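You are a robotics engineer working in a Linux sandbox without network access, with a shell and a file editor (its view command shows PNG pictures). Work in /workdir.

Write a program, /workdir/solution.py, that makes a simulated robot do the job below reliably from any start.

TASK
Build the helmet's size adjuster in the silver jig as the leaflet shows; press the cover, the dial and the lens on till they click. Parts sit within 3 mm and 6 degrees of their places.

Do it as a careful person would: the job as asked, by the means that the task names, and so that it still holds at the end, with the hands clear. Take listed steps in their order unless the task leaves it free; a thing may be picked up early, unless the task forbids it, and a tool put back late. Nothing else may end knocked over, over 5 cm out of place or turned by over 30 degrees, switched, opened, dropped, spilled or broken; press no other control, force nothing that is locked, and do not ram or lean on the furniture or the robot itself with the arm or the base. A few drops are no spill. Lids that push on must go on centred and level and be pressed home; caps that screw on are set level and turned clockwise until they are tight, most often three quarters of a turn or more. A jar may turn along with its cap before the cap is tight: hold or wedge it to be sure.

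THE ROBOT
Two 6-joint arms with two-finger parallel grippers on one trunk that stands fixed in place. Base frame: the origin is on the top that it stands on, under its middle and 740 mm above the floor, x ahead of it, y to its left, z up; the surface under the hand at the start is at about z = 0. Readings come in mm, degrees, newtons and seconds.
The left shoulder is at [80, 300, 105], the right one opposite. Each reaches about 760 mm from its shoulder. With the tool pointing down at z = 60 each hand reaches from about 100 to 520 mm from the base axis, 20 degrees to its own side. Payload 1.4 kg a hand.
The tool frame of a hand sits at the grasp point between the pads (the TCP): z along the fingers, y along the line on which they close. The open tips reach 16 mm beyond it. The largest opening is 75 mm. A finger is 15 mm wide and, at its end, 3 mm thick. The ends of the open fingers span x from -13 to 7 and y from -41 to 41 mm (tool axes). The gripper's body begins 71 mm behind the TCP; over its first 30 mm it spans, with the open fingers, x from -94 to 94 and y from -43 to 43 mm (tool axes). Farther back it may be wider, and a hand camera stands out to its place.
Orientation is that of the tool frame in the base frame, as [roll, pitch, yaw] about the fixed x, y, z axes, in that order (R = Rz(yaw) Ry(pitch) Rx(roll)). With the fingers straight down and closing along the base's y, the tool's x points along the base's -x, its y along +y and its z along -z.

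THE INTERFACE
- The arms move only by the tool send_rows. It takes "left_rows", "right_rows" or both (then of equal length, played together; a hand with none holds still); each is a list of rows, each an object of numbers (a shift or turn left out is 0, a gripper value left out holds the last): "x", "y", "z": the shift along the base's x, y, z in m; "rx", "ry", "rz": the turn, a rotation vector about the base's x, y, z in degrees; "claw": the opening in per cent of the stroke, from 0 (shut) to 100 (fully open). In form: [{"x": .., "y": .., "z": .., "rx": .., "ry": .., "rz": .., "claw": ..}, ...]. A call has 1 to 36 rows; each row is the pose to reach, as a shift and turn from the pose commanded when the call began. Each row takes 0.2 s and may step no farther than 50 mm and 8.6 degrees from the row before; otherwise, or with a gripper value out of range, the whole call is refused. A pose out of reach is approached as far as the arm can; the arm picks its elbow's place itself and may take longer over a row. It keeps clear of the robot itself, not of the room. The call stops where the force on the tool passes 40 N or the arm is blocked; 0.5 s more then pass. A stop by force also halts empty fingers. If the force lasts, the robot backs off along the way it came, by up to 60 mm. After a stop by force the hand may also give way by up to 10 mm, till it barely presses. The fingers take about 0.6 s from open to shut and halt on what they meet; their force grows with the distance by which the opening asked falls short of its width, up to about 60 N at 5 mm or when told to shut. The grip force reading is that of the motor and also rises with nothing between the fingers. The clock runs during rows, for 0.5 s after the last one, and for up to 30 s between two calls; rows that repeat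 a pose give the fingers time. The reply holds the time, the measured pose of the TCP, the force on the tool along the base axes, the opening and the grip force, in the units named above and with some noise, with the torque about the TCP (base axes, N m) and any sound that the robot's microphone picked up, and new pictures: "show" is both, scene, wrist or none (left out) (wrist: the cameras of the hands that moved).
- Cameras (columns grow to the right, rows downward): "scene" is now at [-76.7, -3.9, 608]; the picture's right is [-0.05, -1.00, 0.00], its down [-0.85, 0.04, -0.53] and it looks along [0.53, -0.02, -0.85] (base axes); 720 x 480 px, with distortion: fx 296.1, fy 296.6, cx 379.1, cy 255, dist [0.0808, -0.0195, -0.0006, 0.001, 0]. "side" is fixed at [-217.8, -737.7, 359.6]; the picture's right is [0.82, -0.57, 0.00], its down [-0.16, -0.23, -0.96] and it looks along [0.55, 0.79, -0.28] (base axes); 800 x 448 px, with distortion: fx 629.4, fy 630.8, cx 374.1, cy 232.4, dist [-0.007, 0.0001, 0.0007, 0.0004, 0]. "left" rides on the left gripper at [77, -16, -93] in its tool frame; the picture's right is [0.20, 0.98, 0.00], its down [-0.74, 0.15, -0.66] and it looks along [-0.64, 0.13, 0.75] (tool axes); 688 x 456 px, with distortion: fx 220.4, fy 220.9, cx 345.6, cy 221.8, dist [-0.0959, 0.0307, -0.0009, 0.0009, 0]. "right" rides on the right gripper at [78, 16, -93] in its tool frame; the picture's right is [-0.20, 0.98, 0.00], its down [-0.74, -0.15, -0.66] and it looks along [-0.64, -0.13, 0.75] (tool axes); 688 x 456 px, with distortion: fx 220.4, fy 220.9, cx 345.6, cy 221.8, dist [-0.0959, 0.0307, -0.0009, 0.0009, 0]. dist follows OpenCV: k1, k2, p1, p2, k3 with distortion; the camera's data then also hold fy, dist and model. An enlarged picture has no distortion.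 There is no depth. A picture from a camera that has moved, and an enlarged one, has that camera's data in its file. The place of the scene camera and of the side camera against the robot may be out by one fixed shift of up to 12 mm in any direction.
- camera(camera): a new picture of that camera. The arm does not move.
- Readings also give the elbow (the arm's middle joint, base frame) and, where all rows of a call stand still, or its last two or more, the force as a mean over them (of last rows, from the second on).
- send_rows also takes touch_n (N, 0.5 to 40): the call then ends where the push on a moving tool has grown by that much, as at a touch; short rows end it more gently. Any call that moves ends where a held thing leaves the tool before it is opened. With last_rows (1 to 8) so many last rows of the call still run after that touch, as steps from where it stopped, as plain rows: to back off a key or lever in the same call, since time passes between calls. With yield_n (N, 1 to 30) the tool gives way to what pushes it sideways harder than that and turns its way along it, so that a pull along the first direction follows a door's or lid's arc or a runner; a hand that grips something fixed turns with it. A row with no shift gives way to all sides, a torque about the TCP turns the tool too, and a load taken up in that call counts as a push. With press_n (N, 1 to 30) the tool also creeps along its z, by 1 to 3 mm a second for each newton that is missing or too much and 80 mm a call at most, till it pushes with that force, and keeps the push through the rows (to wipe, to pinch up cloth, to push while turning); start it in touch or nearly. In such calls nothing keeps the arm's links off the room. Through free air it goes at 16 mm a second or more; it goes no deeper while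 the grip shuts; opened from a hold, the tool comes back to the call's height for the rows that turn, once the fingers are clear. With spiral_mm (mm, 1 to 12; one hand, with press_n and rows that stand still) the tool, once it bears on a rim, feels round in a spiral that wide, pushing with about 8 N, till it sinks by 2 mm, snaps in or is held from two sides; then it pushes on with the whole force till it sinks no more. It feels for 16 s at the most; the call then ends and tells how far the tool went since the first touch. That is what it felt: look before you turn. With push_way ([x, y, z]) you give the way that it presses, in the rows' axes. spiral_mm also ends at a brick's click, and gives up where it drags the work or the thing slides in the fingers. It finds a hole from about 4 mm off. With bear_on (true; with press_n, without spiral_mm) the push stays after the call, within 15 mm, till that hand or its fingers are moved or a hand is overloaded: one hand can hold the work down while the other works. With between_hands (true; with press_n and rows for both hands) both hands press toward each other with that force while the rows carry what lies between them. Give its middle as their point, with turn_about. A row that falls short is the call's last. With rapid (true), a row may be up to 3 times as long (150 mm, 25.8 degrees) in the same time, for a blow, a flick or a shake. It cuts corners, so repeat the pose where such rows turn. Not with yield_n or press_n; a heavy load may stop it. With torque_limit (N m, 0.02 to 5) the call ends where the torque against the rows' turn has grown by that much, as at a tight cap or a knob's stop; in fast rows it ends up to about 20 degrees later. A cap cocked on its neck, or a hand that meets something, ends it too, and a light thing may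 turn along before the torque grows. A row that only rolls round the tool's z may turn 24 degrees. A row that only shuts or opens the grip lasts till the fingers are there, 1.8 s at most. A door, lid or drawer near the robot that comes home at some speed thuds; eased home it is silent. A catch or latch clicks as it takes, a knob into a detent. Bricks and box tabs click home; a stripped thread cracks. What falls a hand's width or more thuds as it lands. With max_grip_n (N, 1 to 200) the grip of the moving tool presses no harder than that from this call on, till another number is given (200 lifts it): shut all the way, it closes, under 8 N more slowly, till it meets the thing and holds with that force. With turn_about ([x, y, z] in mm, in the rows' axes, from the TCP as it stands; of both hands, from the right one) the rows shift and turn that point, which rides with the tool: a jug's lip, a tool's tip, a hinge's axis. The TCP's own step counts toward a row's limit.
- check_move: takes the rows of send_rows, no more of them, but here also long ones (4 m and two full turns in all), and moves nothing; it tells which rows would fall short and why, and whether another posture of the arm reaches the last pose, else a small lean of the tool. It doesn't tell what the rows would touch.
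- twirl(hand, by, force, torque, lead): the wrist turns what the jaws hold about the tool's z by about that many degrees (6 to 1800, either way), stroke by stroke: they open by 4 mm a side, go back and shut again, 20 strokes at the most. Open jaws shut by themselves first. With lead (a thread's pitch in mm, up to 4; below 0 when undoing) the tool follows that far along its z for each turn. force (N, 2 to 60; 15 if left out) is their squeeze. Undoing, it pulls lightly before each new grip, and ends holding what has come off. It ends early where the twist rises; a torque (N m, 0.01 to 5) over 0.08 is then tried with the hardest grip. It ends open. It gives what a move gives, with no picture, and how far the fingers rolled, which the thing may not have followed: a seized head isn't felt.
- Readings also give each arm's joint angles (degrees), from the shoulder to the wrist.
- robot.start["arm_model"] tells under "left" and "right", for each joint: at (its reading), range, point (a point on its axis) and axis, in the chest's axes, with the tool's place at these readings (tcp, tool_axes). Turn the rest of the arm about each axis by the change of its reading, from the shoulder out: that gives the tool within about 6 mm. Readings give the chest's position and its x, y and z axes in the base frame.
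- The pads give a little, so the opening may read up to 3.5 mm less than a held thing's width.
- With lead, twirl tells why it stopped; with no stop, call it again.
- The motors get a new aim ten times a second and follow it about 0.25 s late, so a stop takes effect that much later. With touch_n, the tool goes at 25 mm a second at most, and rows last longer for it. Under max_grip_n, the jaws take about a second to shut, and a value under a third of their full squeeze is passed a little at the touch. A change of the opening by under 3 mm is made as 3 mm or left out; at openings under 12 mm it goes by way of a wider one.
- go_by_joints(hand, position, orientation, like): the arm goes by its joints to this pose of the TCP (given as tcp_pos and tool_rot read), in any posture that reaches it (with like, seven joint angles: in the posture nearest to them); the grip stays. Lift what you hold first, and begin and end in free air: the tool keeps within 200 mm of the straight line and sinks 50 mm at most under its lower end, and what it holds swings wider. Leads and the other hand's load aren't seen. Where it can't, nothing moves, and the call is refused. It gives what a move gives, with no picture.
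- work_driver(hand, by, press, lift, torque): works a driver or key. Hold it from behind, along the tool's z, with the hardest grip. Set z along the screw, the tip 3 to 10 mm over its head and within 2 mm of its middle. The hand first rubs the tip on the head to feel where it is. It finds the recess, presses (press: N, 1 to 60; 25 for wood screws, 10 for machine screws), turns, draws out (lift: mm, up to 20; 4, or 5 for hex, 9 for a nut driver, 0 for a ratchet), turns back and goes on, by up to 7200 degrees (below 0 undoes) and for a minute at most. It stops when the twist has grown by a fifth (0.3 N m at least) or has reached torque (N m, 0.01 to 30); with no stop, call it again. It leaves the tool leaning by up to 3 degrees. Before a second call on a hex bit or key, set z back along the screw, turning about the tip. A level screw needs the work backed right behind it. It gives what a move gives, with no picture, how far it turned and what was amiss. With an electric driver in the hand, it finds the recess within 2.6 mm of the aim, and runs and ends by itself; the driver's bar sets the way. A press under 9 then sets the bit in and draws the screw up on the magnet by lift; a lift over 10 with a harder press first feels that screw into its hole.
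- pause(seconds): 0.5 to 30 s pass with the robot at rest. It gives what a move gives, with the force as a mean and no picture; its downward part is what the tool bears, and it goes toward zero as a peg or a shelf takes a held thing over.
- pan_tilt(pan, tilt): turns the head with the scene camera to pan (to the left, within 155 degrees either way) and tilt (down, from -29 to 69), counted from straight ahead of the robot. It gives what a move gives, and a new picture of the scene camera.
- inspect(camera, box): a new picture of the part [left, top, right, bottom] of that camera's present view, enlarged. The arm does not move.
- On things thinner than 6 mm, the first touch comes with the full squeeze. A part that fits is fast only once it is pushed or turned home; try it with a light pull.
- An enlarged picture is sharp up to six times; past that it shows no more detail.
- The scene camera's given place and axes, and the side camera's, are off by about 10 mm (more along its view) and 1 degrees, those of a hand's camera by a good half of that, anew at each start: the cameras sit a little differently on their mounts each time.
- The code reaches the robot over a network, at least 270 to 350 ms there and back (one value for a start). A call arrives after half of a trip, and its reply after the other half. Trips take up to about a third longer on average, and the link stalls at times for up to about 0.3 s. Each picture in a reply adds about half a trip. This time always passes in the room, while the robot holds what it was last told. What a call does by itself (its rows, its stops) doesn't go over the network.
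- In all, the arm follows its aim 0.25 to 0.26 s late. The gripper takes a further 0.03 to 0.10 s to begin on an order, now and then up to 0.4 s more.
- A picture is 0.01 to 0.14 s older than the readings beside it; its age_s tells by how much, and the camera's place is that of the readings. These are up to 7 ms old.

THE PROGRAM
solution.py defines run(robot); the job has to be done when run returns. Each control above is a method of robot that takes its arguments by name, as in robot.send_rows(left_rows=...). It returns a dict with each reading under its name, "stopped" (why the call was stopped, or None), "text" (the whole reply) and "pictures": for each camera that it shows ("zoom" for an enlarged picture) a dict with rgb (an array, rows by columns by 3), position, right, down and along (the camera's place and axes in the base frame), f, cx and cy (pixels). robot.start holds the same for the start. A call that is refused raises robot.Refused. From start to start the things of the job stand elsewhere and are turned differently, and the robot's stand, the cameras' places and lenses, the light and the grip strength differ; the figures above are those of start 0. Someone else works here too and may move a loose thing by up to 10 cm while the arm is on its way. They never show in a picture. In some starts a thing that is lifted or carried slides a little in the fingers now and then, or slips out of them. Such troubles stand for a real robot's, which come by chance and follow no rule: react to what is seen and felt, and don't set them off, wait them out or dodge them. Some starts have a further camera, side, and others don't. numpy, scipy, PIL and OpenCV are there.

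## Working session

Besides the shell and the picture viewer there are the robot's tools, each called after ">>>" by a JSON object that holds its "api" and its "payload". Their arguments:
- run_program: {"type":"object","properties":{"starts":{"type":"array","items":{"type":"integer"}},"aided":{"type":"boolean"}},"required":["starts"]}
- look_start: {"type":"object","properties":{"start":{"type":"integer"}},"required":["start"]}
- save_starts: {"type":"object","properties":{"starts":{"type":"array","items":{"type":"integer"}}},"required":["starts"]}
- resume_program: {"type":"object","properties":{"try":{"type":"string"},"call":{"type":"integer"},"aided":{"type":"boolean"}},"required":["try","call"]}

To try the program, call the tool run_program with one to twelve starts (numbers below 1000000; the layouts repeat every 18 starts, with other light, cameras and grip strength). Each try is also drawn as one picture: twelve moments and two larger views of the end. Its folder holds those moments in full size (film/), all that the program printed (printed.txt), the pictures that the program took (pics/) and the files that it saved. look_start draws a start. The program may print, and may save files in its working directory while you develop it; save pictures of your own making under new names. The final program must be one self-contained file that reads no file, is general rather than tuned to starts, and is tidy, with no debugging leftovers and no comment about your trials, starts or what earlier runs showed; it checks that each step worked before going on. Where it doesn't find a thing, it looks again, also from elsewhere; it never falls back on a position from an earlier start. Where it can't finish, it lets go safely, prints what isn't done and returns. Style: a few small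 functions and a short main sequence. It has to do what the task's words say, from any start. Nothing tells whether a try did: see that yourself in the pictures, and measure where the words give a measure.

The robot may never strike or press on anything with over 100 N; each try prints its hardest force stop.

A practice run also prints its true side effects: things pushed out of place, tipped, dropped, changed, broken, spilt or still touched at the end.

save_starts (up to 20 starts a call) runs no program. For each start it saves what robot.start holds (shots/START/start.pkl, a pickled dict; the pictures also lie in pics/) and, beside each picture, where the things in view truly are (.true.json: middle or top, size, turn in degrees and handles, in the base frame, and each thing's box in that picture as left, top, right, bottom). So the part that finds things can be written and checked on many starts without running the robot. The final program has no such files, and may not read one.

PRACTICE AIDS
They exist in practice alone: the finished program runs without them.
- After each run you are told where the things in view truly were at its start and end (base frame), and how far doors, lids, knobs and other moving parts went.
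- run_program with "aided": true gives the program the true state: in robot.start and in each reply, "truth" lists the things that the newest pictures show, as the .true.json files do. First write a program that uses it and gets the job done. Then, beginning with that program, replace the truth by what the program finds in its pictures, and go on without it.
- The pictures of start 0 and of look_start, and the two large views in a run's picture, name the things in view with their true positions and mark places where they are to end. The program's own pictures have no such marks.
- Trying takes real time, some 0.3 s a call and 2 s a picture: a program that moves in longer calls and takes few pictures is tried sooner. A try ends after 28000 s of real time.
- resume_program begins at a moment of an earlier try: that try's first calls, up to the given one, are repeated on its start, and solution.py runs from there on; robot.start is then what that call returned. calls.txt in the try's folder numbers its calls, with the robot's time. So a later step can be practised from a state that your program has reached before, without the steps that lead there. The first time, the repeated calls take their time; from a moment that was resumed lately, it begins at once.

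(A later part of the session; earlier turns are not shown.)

```bash
cd /workdir && ls && wc -l src/*.py && cat build.py && cat lg.sh
```

```text
an1.py
avg.py
build.py
c1.py
c2.py
c3.py
c4.py
c5.py
c6.py
c7.py
c8.py
crop.py
devv.py
e1.py
e2.py
ed.py
exp1.py
exp2.py
exp3.py
exp4.py
exp5.py
exp6.py
expcover.txt
gb.py
jig2.pkl
jig3.pkl
jigposes.pkl
lg.sh
mkpano.py
mont.py
ov.py
p1.py
p2.py
p3.py
panos
par.sh
pics
q.py
rect.py
reg0.py
runs
shots
show.py
shp0.py
solution.py
src
src_014
src_017
src_022
src_024
src_025
src_030
src_031
src_033
src_037
src_038
src_drag
start0
stats.py
t1.py
t2.py
t20.py
t21.py
t22.py
t23.py
t24.py
t25.py
t26.py
t27.py
t28.py
t29.py
t3.py
t30.py
t31.py
t32.py
t33.py
t34.py
t35.py
t36.py
t37.py
t38.py
t39.py
t4.py
t40.py
t41.py
t42.py
t43.py
t44.py
t45.py
t46.py
t47.py
t48.py
t5.py
t50.py
t51.py
t52.py
t53.py
t54.py
t55.py
t6.py
t7.py
v
worlds
  106 src/a_geom.py
  256 src/b_vision.py
  193 src/c_shapes.py
  248 src/d_arm.py
   45 src/dev0.py
  118 src/devlog.py
  207 src/e_find.py
  186 src/f_plan.py
  520 src/g_job.py
   51 src/kin0.py
 1930 total
import glob,sys,re
dev='final' not in sys.argv
s=''.join(open(f).read() for f in sorted(glob.glob('/workdir/src/[a-g]_*.py')))
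if dev: s+=open('/workdir/src/devlog.py').read()
else: s=''.join(l for l in s.splitlines(True) if not l.rstrip().endswith('#DEV'))
if 'resume' in sys.argv:
    i=sys.argv.index('resume'); s+='RESUME=(%r,%s); STEPS=%s\n'%(sorted(glob.glob('/workdir/runs/%s*'%sys.argv[i+1]))[-1],sys.argv[i+2],sys.argv[i+3])
if 'shuffle' in sys.argv: s+='SHUFFLE=%s\n'%sys.argv[sys.argv.index('shuffle')+1]
compile(s,'solution.py','exec'); open('/workdir/solution.py','w').write(s); print(len(s.splitlines()),'lines', 'dev' if dev else 'final')
# lg.sh RUN from to [grep -v pattern]
cut -c1-400 runs/$1*/log.txt | sed -e 's/leaflet [^;]*; //; s/jig [^;]*; rail tray[^;]*; peg tray[^;]*; //' | sed -n "/$2/,/$3/p" | grep -vE "${4:-XXXX}" | sed -e 's/  */ /g; s/\[ /[/g' | cut -c1-${5:-150}
```

```bash
cd /workdir && cat src/g_job.py
```

```text
# ---------------------------------------------------------------- keeping track of the bench

PARKED = (120, 280, 180)  # swing outward, radius and height of the wrist
ASIDE = PARKED, (0, 380, 175)
SWEEP = [(x, y, 0) for x in (50, 220, 400) for y in (-480, -290, -100, 100, 290, 480) if (x, abs(y)) != (50, 290)]
SURE = 1.2        # a part that showed less clearly than this is looked at from nearby first
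CONFIRMED = 0.47  # a thing counts as seen where this share of its edges shows


@dataclass
class Held:
    arm: Arm
    part: Part
    hold: np.ndarray    # the part's pose in the tool frame
    share: float = 1.0  # the share of its edges that showed there

    def pose(self):
        return self.arm.pose() @ self.hold

    def tool_for(self, T, height=0.0):
        return raised(T @ inv(self.hold), height)


class Bench:
    """The robot, and what it knows of the things before it."""

    def __init__(self, robot):
        self.arms = [Arm(robot, side) for side in ("left", "right")]
        self.scene, self.scene_error = Camera(robot, "scene"), np.eye(4)
        self.stand, self.leaflet, self.jig, *self.trays = fixtures()
        self.parts = parts()
        self.things = [self.stand, self.leaflet, self.jig, *self.trays, *self.parts]
        self.planner = Planner(self.arms, self.stand, self.things)
        self.held = None
        robot.pan_tilt(pan=0, tilt=60)

    def loose(self):
        return [part for part in self.parts if not part.fitted]

    def screens(self, but=None):
        """The parts on and over the jig, as what may hide something there."""
        placed = [(part, self.held.pose() if self.held and self.held.part is part else part.pose)
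                  for part in self.parts if part is not but and part.pose is not None]
        return [(part.detail, T, -0.2 if but and part.fitted else 0.7) for part, T in placed
                if self.jig.distance(T[:3, 3]) < 90]

    def go(self, arm, goal, opening=None, onward=(), least=-40):
        """Take a hand to a pose, from which it has to be able to go onward, with at least so much room on the way."""
        load = (self.held.part, self.held.hold) if self.held and self.held.arm is arm else ()
        for poses in self.planner.routes(arm, goal, least, *load):
            if arm.can_follow([*poses, goal, *onward], opening):
                arm.follow(poses, opening)
                log_arm(arm, "go room %.0f" % self.planner.route_room, gap(goal, arm.pose()))  #DEV
                return
        raise NoWay(f"the {arm.side} arm finds no way")

    def looks_at(self, arm, place):
        """Take the empty hand to one pose after the other from which its camera sees a place."""
        for lookout in itertools.islice(self.planner.lookouts(arm, place), 4):
            with contextlib.suppress(NoWay):
                self.go(arm, lookout, 75, least=15)
                yield

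    def park(self, arm, place=PARKED):
        goal = arm.tool([place[0] * arm.sign, *place[1:], 0, 0, 0])
        if norm(gap(arm.pose(), goal)) > 40:
            self.go(arm, goal)

    def overview(self):
        """A picture of the whole bench, tied to the base frame by the arms' base plates."""
        view = self.scene.panorama()
        T, share = locate(self.stand.shape, view, np.eye(4), 50, (12, 12, 15, 0.7, 0.7, 1), 2)
        log("  stand %.2f" % share, gap(np.eye(4), T))  #DEV
        if share > 0.65:
            self.scene_error = T
        view.T = inv(self.scene_error) @ view.T
        return view

    def search(self, view):
        """Look in a view for all that hasn't been seen clearly; the black and grey parts come last."""
        search = Search(view, [(self.stand.shape, np.eye(4), -20)] + [(arm.bulk(), np.eye(4), 0) for arm in self.arms])
        loose, supports = sorted(self.loose(), key=lambda part: not part.colour or not part.colour[2]), []
        for thing in [thing for thing in self.things if thing not in loose] + loose:
            if thing.clarity < 1:
                found = search.find(thing, supports if thing in loose else [])
                thing.clarity, thing.pose = max([(thing.clarity, thing.pose), *found], key=FIRST)
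            if thing.clarity > 0:
                search.claim(thing)
                if thing is self.leaflet:
                    search.masks.append((thing.shape, thing.pose, 0))
                elif thing is not self.stand and (thing not in loose or thing.edge and thing.colour):
                    supports.append(thing)
        log_search(self, view)  #DEV

    def survey(self, wanted):
        """Find the loose things anew, with the arms in one place after the other till the wanted ones are clear."""
        for thing in self.leaflet, *self.loose():
            thing.clarity = 0.0
        for place in ASIDE:
            for arm in self.arms:
                self.park(arm, place)
            self.search(self.overview())
            if all(thing.clarity >= 1 for thing in wanted):
                break
        if self.jig.pose is None:
            raise Trouble("the jig isn't to be seen")
        self.jig.pose = upright((*self.jig.pose[:2, 3], 0), yaw_of(self.jig.pose) % 180 - 180)
        bands = [part for part in self.loose() if part.rests is PROPPED and part.clarity >= 1]
        poses = sorted((band.pose for band in bands), key=lambda T: norm(gap(T, self.jig.pose)[:2]))
        for band, T in zip(bands, poses):
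            band.pose = T

    def search_below(self, arm, place):
        """A search in the hand camera's view of a place, and the things that are known to lie there."""
        view = arm.look(around(place, 130))
        masks = [(self.stand.shape, np.eye(4), -20), (self.leaflet.shape, self.leaflet.pose, 0), *view.screens]
        search, known = Search(view, [mask for mask in masks if mask[1] is not None]), []
        for thing in self.leaflet, self.jig, *self.trays, *self.parts:
            if thing.clarity >= 1 and thing.distance(place) < 280:
                T, share = locate(thing.shape, view, thing.pose, 18, (8, 8, 3, 1.5, 1.5, 3))
                known.append(replace(thing, pose=T if share > 0.4 else thing.pose))
                search.claim(known[-1])
        return search, known

    def scout(self, part):
        """Look for a part with the hands' cameras: first where it seemed to be, then all over the bench."""
        last, part.clarity = part.pose, 0.0
        guess = (self.jig.pose if last is None else last)[:3, 3] * (1, 1, 0)
        for place in sorted([guess, *np.array(SWEEP, float)], key=lambda place: norm(place - guess)):
            arm = min(self.arms, key=lambda arm: norm(arm.shoulder - place))
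            self.employ(arm)
            for _ in itertools.islice(self.looks_at(arm, place), 1):
                search, known = self.search_below(arm, place)
                found = search.find(part, known)[:3]
                log_scout(search.view, part, known, *(found + [(0, None)])[0])  #DEV
                leads = [(T, 0.55 if clarity < SURE else 0.4, 15) for clarity, T in found if clarity > 0.55]
                if place is guess and last is not None:
                    leads.append((last, 0.55, 35))
                for T, least, within in leads:
                    if sight_part(arm, part, T, least) and part.apart(T, part.pose, search.view.T[:3, 3]) < within:
                        part.clarity, part.misses = SURE, []
                        return
                part.pose = last
        raise Trouble(f"the {part.name} isn't to be seen")

    def take_stock(self):
        """Find everything before the work begins, as any part may lie in the way of another."""
        self.survey(self.things)
        for part in self.parts:
            if part.clarity < 1:
                with contextlib.suppress(Trouble):
                    self.scout(part)

    def sight_jig(self, arm, rough=False):
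        """Correct the arm by where its camera shows the jig."""
        jig = self.jig
        view = arm.look(jig.extent(jig.pose, 15 if rough else 0), self.screens())
        seen, share = (jig.pose, 0) if rough else locate(jig.shape, view, jig.pose, 8, (3, 3, 1.5, 0.7, 0.7, 1), 1)
        if share < 0.6:
            wider = locate(jig.shape, view, jig.pose, 35, (10, 10, 5, 2, 2, 4), 10)
            seen, share = max((seen, share), wider, key=SECOND)
        log_fit("jig", view, jig.shape, jig.pose, seen, share)  #DEV
        if share < CONFIRMED:
            raise Trouble("the jig doesn't look as it should")
        arm.correct(seen, jig.pose)

    def employ(self, arm):
        """Get the other arm out of the way, and let this one take its bearings if it has none."""
        self.park(next(other for other in self.arms if other is not arm))
        if arm.oriented:
            return
        for _ in self.looks_at(arm, self.jig.pose[:3, 3]):
            with contextlib.suppress(Trouble):
                arm.calibrate()
                self.sight_jig(arm, rough=True)
                arm.oriented = True
                log("  error", arm.side, arm.error)  #DEV
                return
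        raise Trouble(f"the {arm.side} arm can't take its bearings")


# ---------------------------------------------------------------- picking up and setting down

def gripping(arm, part):
    return -5 < arm.opening() - part.grip[2] < 3


def leans_of(part, T):
    """Other ways, as turns in its own frame, in which a part may rest that is thought to be at T."""
    if toppled(T):
        return [rot(T[2, :3], a) for a in (0, 10, -10, 180, 170, -170)]
    roll, pitch = np.minimum(12, 400 / np.abs(part.shape.points).max(axis=0)[1::-1])
    leans = [rot("x", a) for a in (0, roll, -roll)] + [rot("y", a) for a in (pitch, -pitch)]
    return leans + [R @ rot("z", 180) for R in leans if part.rests is PROPPED]


def sight_part(arm, part, T, least=CONFIRMED, rough=True):
    """Measure with the hand's camera where a part lies that is expected at T. Returns whether it showed."""
    T = lying(T) if toppled(T) else T
    shape, view = part.looks(T), arm.look(part.extent(T, 28 if rough else 5))
    if rough:
        seen, share = locate(shape, view, T, 32, (10, 10, 7, 3, 3, 4), 12 if part.round else 6, leans_of(part, T))
    else:
        seen, share = locate(shape, view, T, 4, (2, 2, 1, 1.5, 1.5, 2), 12 * toppled(T))
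    log_fit(part.name + (" rough" if rough else " fine"), view, shape, T, seen, share)  #DEV
    if share < least:
        part.misses.append(T[:3, 3])
    else:
        part.pose = lying(seen) if toppled(T) else seen
    return share >= least


def sight_held(held, view):
    """Measure how a part sits in the fingers; if it doesn't show as well as before, it may have slid."""
    shape, expected = held.part.looks(held.pose()), held.pose()
    seen, share = fit(shape, [view], expected, (0.7, 0.7, 0.5, 1, 1, 1), (3, 2, 1.5, 1, 1))
    if share < 0.9 * held.share:
        leans = [rot(held.hold[1, :3], angle) for angle in (0, 5, -5, 11, -11, 18, -18)]
        seen, share = max((seen, share), locate(shape, view, expected, 8, [2] * 6, 0, leans), key=SECOND)
    log_fit(held.part.name + " held", view, shape, expected, seen, share)  #DEV
    if share < CONFIRMED or not gripping(held.arm, held.part):
        raise Trouble(f"the {held.part.name} isn't held as it should be")
    held.hold, held.share = inv(held.arm.pose()) @ seen, share


def reach_for(bench, part, height):
    """Take an open hand to this height over a part, for the best grasp to which there is a way. Returns the grasp."""
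    for _ in range(40):
        grasp = bench.planner.pick(part, bench.jig.pose)
        log_plan(bench, part, grasp)  #DEV
        arm, T = grasp.arm, part.pose @ grasp.tool
        bench.employ(arm)
        part.attempts.append((arm, T))
        try:
            bench.go(arm, backed(T, height), part.grip[2] + GAP, onward=[backed(T, -3), raised(T, 28)])
            return grasp
        except NoWay:
            part.barred.append(part.attempts.pop())
    raise Trouble(f"the {part.name} is out of reach")


def approach(bench, part):
    """Bring a hand just over a part, and measure the part from there. Returns the grasp."""
    clear = part.shape.corners()[:, 2].max() - part.grip[1] + 3
    for _ in range(4):
        grasp, thought = reach_for(bench, part, clear + 20), part.pose
        if not sight_part(grasp.arm, part, thought):
            break
        twist = upright((0, 0, 0), -yaw_of(inv(thought) @ part.pose) * part.round)
        T = part.pose @ twist @ grasp.tool
        if norm(gap(thought, part.pose @ twist)) < 12 and grasp.arm.slack(T, backed(T, clear)) > 1:
            if grasp.arm.can_follow([backed(T, clear), backed(T, -2)]):
                grasp.arm.settle(backed(T, clear), 1.5, 2, 1.5)
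                if not sight_part(grasp.arm, part, part.pose, rough=False):
                    break
                return replace(grasp, tool=twist @ grasp.tool)
        part.attempts.pop()
    raise Trouble(f"the {part.name} isn't where it seemed to be")


def take(bench, part, grasp):
    """Pick a part up."""
    arm, T = grasp.arm, part.pose @ grasp.tool
    arm.move(backed(T, 3), 0.3)
    arm.settle(T, 1.0, 0.8, 1.2, tries=8)
    held = Held(arm, part, inv(arm.pose()) @ part.pose)
    log_arm(arm, "grasp", gap(T, arm.pose()))  #DEV
    if norm(gap(T, arm.pose())[:3]) > 4:
        raise Trouble(f"the fingers don't get round the {part.name}")
    arm.grip(0)
    log_arm(arm, "shut")  #DEV
    if not gripping(arm, part):
        raise Trouble(f"the fingers missed the {part.name}")
    bench.held = held
    arm.move(raised(arm.pose(), 28))
    sight_held(held, arm.look(part.extent(held.pose(), 6)))
    part.attempts.pop()
    return held


def let_go(bench):
    arm, part = bench.held.arm, bench.held.part
    arm.ease()
    arm.grip(max(arm.opening() + 6, part.grip[2] + GAP))
    log_arm(arm, "open")  #DEV
    bench.held = None
    arm.move(backed(arm.pose(), 32))


def set_down(bench, held):
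    """Put the held part in a free place on the bench."""
    arm, goal = held.arm, bench.planner.spot(held.arm, held.part, held.hold, bench.jig.pose)
    log("  spot", goal[:3, 3], round(yaw_of(goal)), round(tilt_of(goal)))  #DEV
    bench.go(arm, held.tool_for(goal, 28))
    arm.settle(held.tool_for(goal, 7), 3, 2, 3)
    for _ in range(3):
        if arm.load() < 3:
            arm.press(3, rows=6)
            log_arm(arm, "touch", gap(goal, held.pose()))  #DEV
    held.part.pose = at_rest(held.pose())
    let_go(bench)


def free_hands(bench):
    """Put down what is held, and take the hands away from the work."""
    held = bench.held
    if held:
        held.part.pose = at_rest(held.pose())
        held.arm.ease()
        held.arm.move(raised(held.arm.pose(), 25))
        if held.arm.opening() > 3:
            set_down(bench, held)
        bench.held = None
    for arm in bench.arms:
        if arm.pose()[2, 3] < 70:
            arm.ease()
            arm.grip(arm.opening() + 8)
            arm.move(backed(arm.pose(), 32))


# ---------------------------------------------------------------- building

PROBES = [rot("z", 137.5 * k) @ (0.45 * math.sqrt(k), 0, 0) for k in range(24)]  # a spiral round the aim


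def sight_seated(bench, part, view, reach):
    """Where a part in the jig shows if it sits at the height that is expected, and the share of its edges that show."""
    view.screens += bench.screens(but=part)
    doubt = 0.7, 0.7, 0.1, 0.1, 0.1, 3 if part.round else 1
    seen, share = locate(part.detail, view, part.pose, reach, doubt, 12 * part.round)
    log_fit(part.name + " seated", view, part.detail, part.pose, seen, share)  #DEV
    return upright((*seen[:2, 3], part.pose[2, 3]), yaw_of(seen)), share


def align(bench, held, goal, height):
    """Bring the held part to this height over its seat, looking at the jig, at the part and at what it goes onto,
    till the looks tell nothing new. Returns the seat."""
    arm, part = held.arm, held.part
    base = next((other for other in bench.parts if other.name == part.onto), None)
    for _ in range(3):
        arm.settle(held.tool_for(goal, height), 1.2, 1.5, 1.0, tries=4)
        before = held.pose()
        bench.sight_jig(arm)
        view = arm.look(np.r_[part.extent(held.pose(), 6), part.extent(raised(goal, -8), 6)])
        sight_held(held, view)
        if arm.slack(held.tool_for(goal), held.tool_for(goal, height)) < 1 or lean_of(inv(held.hold)) > 24:
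            raise Trouble(f"the {part.name} can't be seated as it is held")
        if base:
            T, share = sight_seated(bench, base, view, 1)
            if share > CONFIRMED and norm(gap(bench.jig.pose, T)[:2]) < 2:
                base.pose = T
            goal = moved(goal, gap(goal, base.pose)[:3] * (1, 1, 0))
        if norm(gap(before, held.pose())) < 2:
            break
    return goal


def lower(held, goal):
    """Lower the held part till it bears on something; twist a round one that catches. Returns whether it went in."""
    arm, part = held.arm, held.part

    def home():
        miss = gap(goal, held.pose())
        return miss[2] < (3.5 if part.push else 2.5) and norm(miss[:2]) < 4.5

    arm.settle(held.tool_for(goal, part.entry + 3), 0.5, 1.2, 0.4, tries=5)
    log_arm(arm, "ready", gap(goal, held.pose()))  #DEV
    for height in np.linspace(part.entry + 3, 0, math.ceil(part.entry / 6 + 1.5))[1:]:
        if arm.load() < 4:
            arm.move(held.tool_for(goal, height), 0.15)
            log_arm(arm, "down %.0f" % height, gap(goal, held.pose()))  #DEV
    arm.press(6)
    log_arm(arm, "press", gap(goal, held.pose()))  #DEV
    if part.round and not home():
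        arm.wring(held.pose()[:3, 3], 6)
        log_arm(arm, "wring", gap(goal, held.pose()))  #DEV
    return home()


def insert(bench, held, goal):
    """Put the held part into its seat and let go of it. If it catches, lift it and try a little to the side."""
    arm, part = held.arm, held.part
    top = max(apply(thing.pose, thing.shape.corners())[:, 2].max() for thing in bench.things
              if thing is bench.jig or thing in bench.parts and thing.fitted)
    hover = max(part.entry + 16, top - goal[2, 3] + 10)
    bench.go(arm, held.tool_for(goal, hover))
    goal = align(bench, held, goal, hover)
    for offset in PROBES:
        log("  probe", offset)  #DEV
        goal = align(bench, held, goal, part.entry + 4)
        if lower(held, moved(goal, offset)):
            part.pose = goal
            return let_go(bench)
        if gap(goal, held.pose())[2] > part.entry + 4:
            raise Trouble(f"something is in the way of the {part.name}")
        arm.ease()
        arm.move(raised(arm.pose(), 5))
    raise Trouble(f"the {part.name} won't go in")


def sits_right(bench, arm, part):
    """Look whether a part sits in its seat; one that sits too high or askew seems to lie to the side."""
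    goal = part.pose
    part.pose = raised(goal, 1.2 * bool(part.push and not arm.clicked))
    bench.sight_jig(arm)
    T, share = sight_seated(bench, part, arm.look(part.extent(part.pose, 10)), 5 if part.round else 18)
    miss = gap(part.pose, T)
    in_place = norm(gap(bench.jig.pose @ part.seat, T)[:2]) < 2.6
    right = share > CONFIRMED and in_place and (part.round or abs(miss[5]) < 4)
    part.pose = upright(goal[:3, 3] + 0.7 * miss[:3], yaw_of(T)) if right else goal
    return right


def press_home(arm, part):
    """Press on the middle of a part with the fingertips till it clicks."""
    opening, level = part.push
    turns = [downward(yaw, tilt) for yaw in range(0, 360, 15) for tilt in (0, 8, 16)]
    T = min((pose(R, apply(part.pose, (0, 0, level)) - R @ FINGERTIP) for R in turns),
            key=lambda T: strain(arm, T, raised(T, 25)) + lean_of(T) + 0.1 * norm(gap(T, arm.pose())[3:]))
    arm.follow(arm.between(arm.pose(), raised(T, 22), 0.5), opening)
    arm.settle(raised(T, 5), 0.8, 1.5, 3)
    for force, rows in (5, 6), (14, 6), (24, 8), (30, 14):
        if not arm.clicked:
            arm.press(force, rows)
            log_arm(arm, "push %d" % force, gap(T, arm.pose()))  #DEV
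    for _ in range(5):
        if not arm.clicked and arm.load() < 35 and not arm.reply["stopped"]:
            arm.send([np.r_[0, 0, -2.0 * k, 0, 0, 0] for k in (1, 2, 2)])
            log_arm(arm, "more", gap(T, arm.pose()))  #DEV
    arm.ease()
    log_arm(arm, "eased", gap(T, arm.pose()))  #DEV
    arm.move(raised(arm.pose(), 25))


def finish(bench, arm, part):
    """See that a part sits in its seat, and press it till it clicks if it has to; if in doubt, look from elsewhere."""
    for _ in itertools.chain([None], bench.looks_at(arm, part.pose[:3, 3])):
        with contextlib.suppress(Trouble):
            if sits_right(bench, arm, part):
                if part.push and not arm.clicked:
                    press_home(arm, part)
                if arm.clicked or not part.push:
                    break
        log("  DOUBT", part.name)  #DEV
    else:
        if not (part.push and arm.clicked):
            raise Trouble(f"the {part.name} doesn't sit right")
    part.fitted, part.clarity = True, math.inf


def doubtful(part):
    return part.clarity < SURE or part.missed_at(part.pose)


def advance(bench, part):
    """Carry a part, or one that is in its way, to its next place."""
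    planner, jig = bench.planner, bench.jig.pose
    if doubtful(part) or toppled(part.pose):
        bench.scout(part)
    blocker = (planner.in_the_way(part, part.pose, 0) or planner.in_the_way(part, raised(jig @ part.seat, -5), 5)
               or planner.pick(part, jig).blocker)
    if blocker and doubtful(blocker):
        return bench.scout(blocker)
    held = take(bench, blocker or part, approach(bench, blocker or part))
    cost, goal, blocker = planner.seating(held.arm, held.part, held.hold, jig)
    log("  seating %.0f" % cost, blocker and blocker.name)  #DEV
    if held.part is not part or cost == math.inf or blocker:
        return set_down(bench, held)
    held.arm.clicked = False
    insert(bench, held, goal)
    finish(bench, held.arm, part)


def fit_part(bench, part):
    look_again = part.clarity < SURE
    for _ in range(14):
        try:
            if look_again:
                free_hands(bench)
                bench.survey([part])
                look_again = False
            snapshot(bench, part)  #DEV
            advance(bench, part)
        except Trouble as trouble:
            print(f"Trying again, as {trouble}.")
            log("TROUBLE", trouble)  #DEV
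            look_again = True
        if part.fitted:
            return
    raise Trouble(f"the {part.name} could not be fitted")


def withdraw(bench):
    """Leave the hands empty and clear of the work."""
    for _ in range(3):
        with contextlib.suppress(Trouble):
            free_hands(bench)
            for arm in bench.arms:
                bench.park(arm)
            return
    print("The hands could not be taken clear.")


def run(robot):
    robot = Counted(robot)  #DEV
    if RESUME: return resume(robot)  #DEV
    if SHUFFLE: return shuffle(robot)  #DEV
    bench = Bench(robot)
    try:
        bench.take_stock()
        for part in bench.parts:
            log("==", part.name, "t=%.0f" % max(a.reply["clock"] for a in bench.arms))  #DEV
            fit_part(bench, part)
        print("The size adjuster is built.")
    except Trouble as trouble:
        print(f"Stopped, as {trouble}. Not fitted:", ", ".join(part.name for part in bench.loose()))
    withdraw(bench)
    log("end t=%.0f" % max(a.reply["clock"] for a in bench.arms))  #DEV
```

```bash
cd /workdir && bash lg.sh 038_start161 "== right band" "== pinion" "go room|snapshot|stand" 200 | head -120
```

```text
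== right band t=183
 plan right band left cost 72 tilt 24 lean 30 x -13 room 4.2 [-27.2 187.2 50.6 17.9 23.9 -31.9]
 #27 right band rough 0.82 [-0.7 3.5 -1.1 2.8 -5.0 -0.3] at [201.3 330.0 7.3] tilt 16
 plan right band right cost 190 tilt 40 lean 47 x -13 room -9.0 [75.8 551.7 67.6 -44.1 16.9 37.9]
 #28 right band rough 0.62 [1.6 0.3 6.0 -0.8 4.2 0.8] at [202.9 330.4 13.3] tilt 12
 plan right band left cost 82 tilt 24 lean 31 x -13 room 3.2 [-27.5 187.4 51.9 18.8 25.7 -30.4]
 #29 right band rough 0.83 [-1.5 -0.7 -6.4 0.2 -2.7 -1.0] at [201.4 329.7 6.9] tilt 14
TROUBLE the right band is out of reach
 #30 search right band 1.8 (202,326,9 t10); pinion 2.2 (281,-241,-1 t0); cover 2.2 (220,352,-0 t0); ratchet ring 5.2 (408,-273,10 t23); spacer 2.1 (405,-379,14 t2); dial 6.4 (419,92,-0 t0); lamp board
 plan right band left cost 72 tilt 24 lean 30 x -13 room 3.9 [-27.2 186.8 50.8 17.8 23.9 -31.8]
 #31 right band rough 0.81 [-0.6 2.9 -1.5 2.1 -3.7 -0.5] at [201.3 329.4 7.1] tilt 15
TROUBLE the right band is out of reach
 #32 search right band 1.8 (202,327,8 t10); pinion 2.1 (281,-241,-1 t0); cover 2.1 (220,352,-0 t0); ratchet ring 5.3 (408,-273,10 t23); spacer 1.9 (406,-381,12 t0); dial 6.4 (419,92,-0 t0); lamp board
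 plan right band left cost 72 tilt 24 lean 30 x -13 room 4.1 [-27.2 186.9 50.5 17.8 23.9 -31.9]
 #33 right band rough 0.80 [-0.8 2.8 -1.1 2.1 -3.4 -0.3] at [201.2 329.4 7.2] tilt 14
TROUBLE the right band is out of reach
 #34 search right band 1.2 (200,325,9 t8); pinion 2.0 (281,-241,-1 t0); cover 0.4 (200,347,0 t0); ratchet ring 5.3 (408,-274,9 t22); spacer 1.9 (406,-381,12 t0); dial 6.4 (419,92,-0 t0); lamp board 6.
 plan right band left cost 67 tilt 16 lean 22 x -13 room 7.0 [-22.5 174.3 66.4 11.2 18.5 -41.2]
 #35 right band rough 0.81 [1.0 4.8 -2.0 3.6 -7.5 1.1] at [201.3 330.3 6.7] tilt 15
 plan right band right cost 193 tilt 40 lean 47 x -13 room -7.4 [75.6 552.6 67.0 -44.0 17.8 37.6]
 #36 right band rough 0.61 [1.9 0.5 7.2 -0.4 2.6 0.6] at [203.2 330.9 13.9] tilt 13
 plan right band left cost 101 tilt 24 lean 32 x -13 room 1.9 [-27.9 186.2 51.8 18.6 26.3 -29.7]
 #37 right band rough 0.86 [-1.9 -1.4 -6.9 -0.1 -1.6 -0.7] at [201.2 329.4 7.0] tilt 14
TROUBLE the right band is out of reach
 #38 search right band 1.2 (201,326,8 t8); pinion 2.1 (281,-241,-1 t0); cover 0.4 (200,347,1 t0); ratchet ring 5.2 (408,-274,9 t22); spacer 2.0 (405,-380,13 t1); dial 6.4 (419,92,0 t0); lamp board 6.1
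 plan right band left cost 69 tilt 16 lean 22 x -13 room 5.9 [-22.8 173.3 65.6 10.8 19.1 -40.5]
 #39 right band rough 0.81 [0.7 4.1 -1.7 3.1 -6.6 0.9] at [201.5 330.1 6.6] tilt 15
 plan right band right cost 199 tilt 40 lean 47 x -13 room -7.3 [75.5 552.8 67.1 -43.8 17.9 37.6]
 #40 right band rough 0.62 [1.4 0.5 7.1 -0.2 2.5 0.6] at [202.9 330.6 13.6] tilt 13
 #41 right band fine 0.68 [-0.2 -2.3 0.7 -0.7 1.7 0.2] at [202.7 328.3 14.4] tilt 12
TROUBLE the right arm doesn't reach far enough
 #42 search right band 1.2 (201,326,8 t8); pinion 2.1 (281,-241,-1 t0); cover 0.4 (200,347,0 t0); ratchet ring 5.1 (410,-275,7 t21); spacer 1.9 (406,-381,12 t0); dial 6.4 (419,92,-0 t0); lamp board 6.
 plan right band left cost 68 tilt 16 lean 22 x -13 room 6.1 [-22.8 173.8 65.4 11.1 19.0 -40.6]
 #43 right band rough 0.81 [1.1 4.0 -1.2 3.4 -7.4 0.9] at [201.7 329.8 7.1] tilt 16
 plan right band right cost 203 tilt 40 lean 47 x -13 room -7.7 [75.6 551.4 67.1 -44.2 17.5 37.8]
 #44 right band rough 0.61 [1.7 0.8 6.4 -0.5 3.0 0.7] at [203.4 330.6 13.5] tilt 13
 #45 right band fine 0.68 [-0.3 -2.4 0.4 -0.7 1.7 0.2] at [203.1 328.2 13.8] tilt 12
TROUBLE the right arm doesn't reach far enough
 #46 search right band 1.8 (202,327,8 t10); pinion 2.2 (281,-241,-1 t0); cover 2.3 (220,352,-0 t0); ratchet ring 5.3 (408,-273,10 t23); spacer 2.1 (405,-380,13 t1); dial 6.4 (419,92,-0 t0); lamp board
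 plan right band left cost 72 tilt 24 lean 30 x -13 room 4.2 [-27.2 187.3 50.5 18.0 23.9 -31.8]
 #47 right band rough 0.81 [-0.5 3.0 -1.3 2.3 -3.7 -0.4] at [201.4 329.5 7.2] tilt 15
TROUBLE the right band is out of reach
 #48 search right band 1.3 (201,326,8 t8); pinion 2.1 (281,-241,-1 t0); cover 0.4 (200,347,0 t0); ratchet ring 5.2 (408,-273,10 t22); spacer 2.0 (405,-380,13 t1); dial 6.4 (419,92,-0 t0); lamp board 6
 plan right band left cost 68 tilt 16 lean 22 x -13 room 6.1 [-22.8 174.1 65.4 11.1 18.9 -40.7]
 #49 right band rough 0.81 [0.9 4.1 -1.4 2.9 -6.8 0.9] at [201.6 330.0 6.9] tilt 15
TROUBLE the right band is out of reach
 #50 search right band 1.3 (201,326,8 t9); pinion 2.1 (281,-241,-1 t0); cover 0.4 (200,347,0 t0); ratchet ring 5.2 (408,-274,9 t22); spacer 2.1 (405,-380,13 t1); dial 6.4 (419,92,-0 t0); lamp board 6.
 plan right band left cost 70 tilt 16 lean 22 x -13 room 5.8 [-23.0 172.9 65.2 10.8 19.3 -40.2]
 #51 right band rough 0.82 [0.7 3.8 -1.2 3.1 -6.5 0.8] at [201.6 329.8 6.9] tilt 15
 plan right band right cost 232 tilt 40 lean 47 x -13 room -7.3 [75.5 552.0 67.2 -44.0 17.8 37.7]
 #52 right band rough 0.60 [-0.2 6.2 5.8 1.2 -0.8 0.5] at [201.4 336.0 12.7] tilt 17
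 #53 right band fine 0.59 [-3.4 0.5 0.7 -0.0 0.1 0.1] at [198.0 336.5 13.4] tilt 17
 grasp [-0.1 -0.7 0.6 0.3 -0.1 0.2] F [2.9, 8.6, -0.1] open 23.2
 shut F [-0.7, -0.9, -0.5] open 12.8
 #54 right band held 0.70 [2.7 -6.4 0.6 -0.3 -1.1 -0.0] at [200.2 328.5 44.2] tilt 17
 seating inf None
 spot [160.0 0.0 2.7] -40 2
 touch [0.3 4.4 0.5 1.0 -0.3 -0.0] F [0.2, 0.0, 2.5] open 12.8
 touch [-0.9 6.9 -0.7 1.7 0.0 -0.0] F [-1.3, -1.6, 3.6] open 12.8
 open F [-0.3, -0.2, 1.0] open 22.8
 plan right band right cost 5 tilt 0 lean 0 x -13 room 8.8 [66.9 312.2 83.3 0.0 -0.0 -107.0]
 #55 right band rough 0.68 [3.9 -7.5 -1.5 0.1 0.0 -0.4] at [162.9 -0.6 -1.5] tilt 0
 #56 right band fine 0.73 [0.3 -0.5 1.0 -0.9 1.5 -0.4] at [163.2 -1.1 -0.4] tilt 2
 grasp [0.5 0.5 -0.3 0.1 -0.4 0.3] F [0.5, -0.7, 1.1] open 22.8
 shut F [0.3, 0.4, 1.3] open 13.0
 #57 right band held 0.71 [-0.1 1.3 -0.2 -0.8 0.8 0.3] at [162.5 -1.0 22.6] tilt 4
 seating 4 None
 #58 jig 0.68 [-0.1 -0.1 -1.3 -0.0 -0.2 0.1] at [340.4 -40.1 -1.3] tilt 0
 #59 right band held 0.81 [0.2 -0.5 0.5 -0.0 -0.7 0.1] at [340.9 -90.1 49.8] tilt 1
 probe [0.0 0.0 0.0]
 #60 jig 0.67 [-0.3 0.1 0.2 0.0 0.1 0.1] at [340.2 -39.9 0.2] tilt 0
 #61 right band held 0.77 [0.2 -0.0 0.2 -0.1 -0.4 -0.2] at [341.1 -90.1 29.2] tilt 1
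 ready [-0.6 -0.8 9.7 -0.5 0.2 0.1] F [1.2, 0.4, 0.2] open 13.0
 down 5 [-1.0 -0.3 6.0 -0.3 0.1 0.1] F [1.8, 2.0, 0.4] open 13.0
 down 0 [-0.2 -0.0 0.8 -0.1 -0.2 0.0] F [0.7, -0.8, 0.4] open 13.0
 press [0.8 0.4 -0.3 0.1 -0.4 0.0] F [1.1, 2.3, 5.4] open 13.0
 open F [1.0, 0.3, 1.5] open 23.0
 #62 jig 0.66 [-0.0 0.1 -0.0 -0.0 0.2 -0.1] at [340.4 -39.9 -0.0] tilt 0
 #63 right band seated 0.83 [0.5 -0.1 -0.0 0.0 0.0 0.3] at [341.2 -90.5 17.3] tilt 0
== pinion t=685
```

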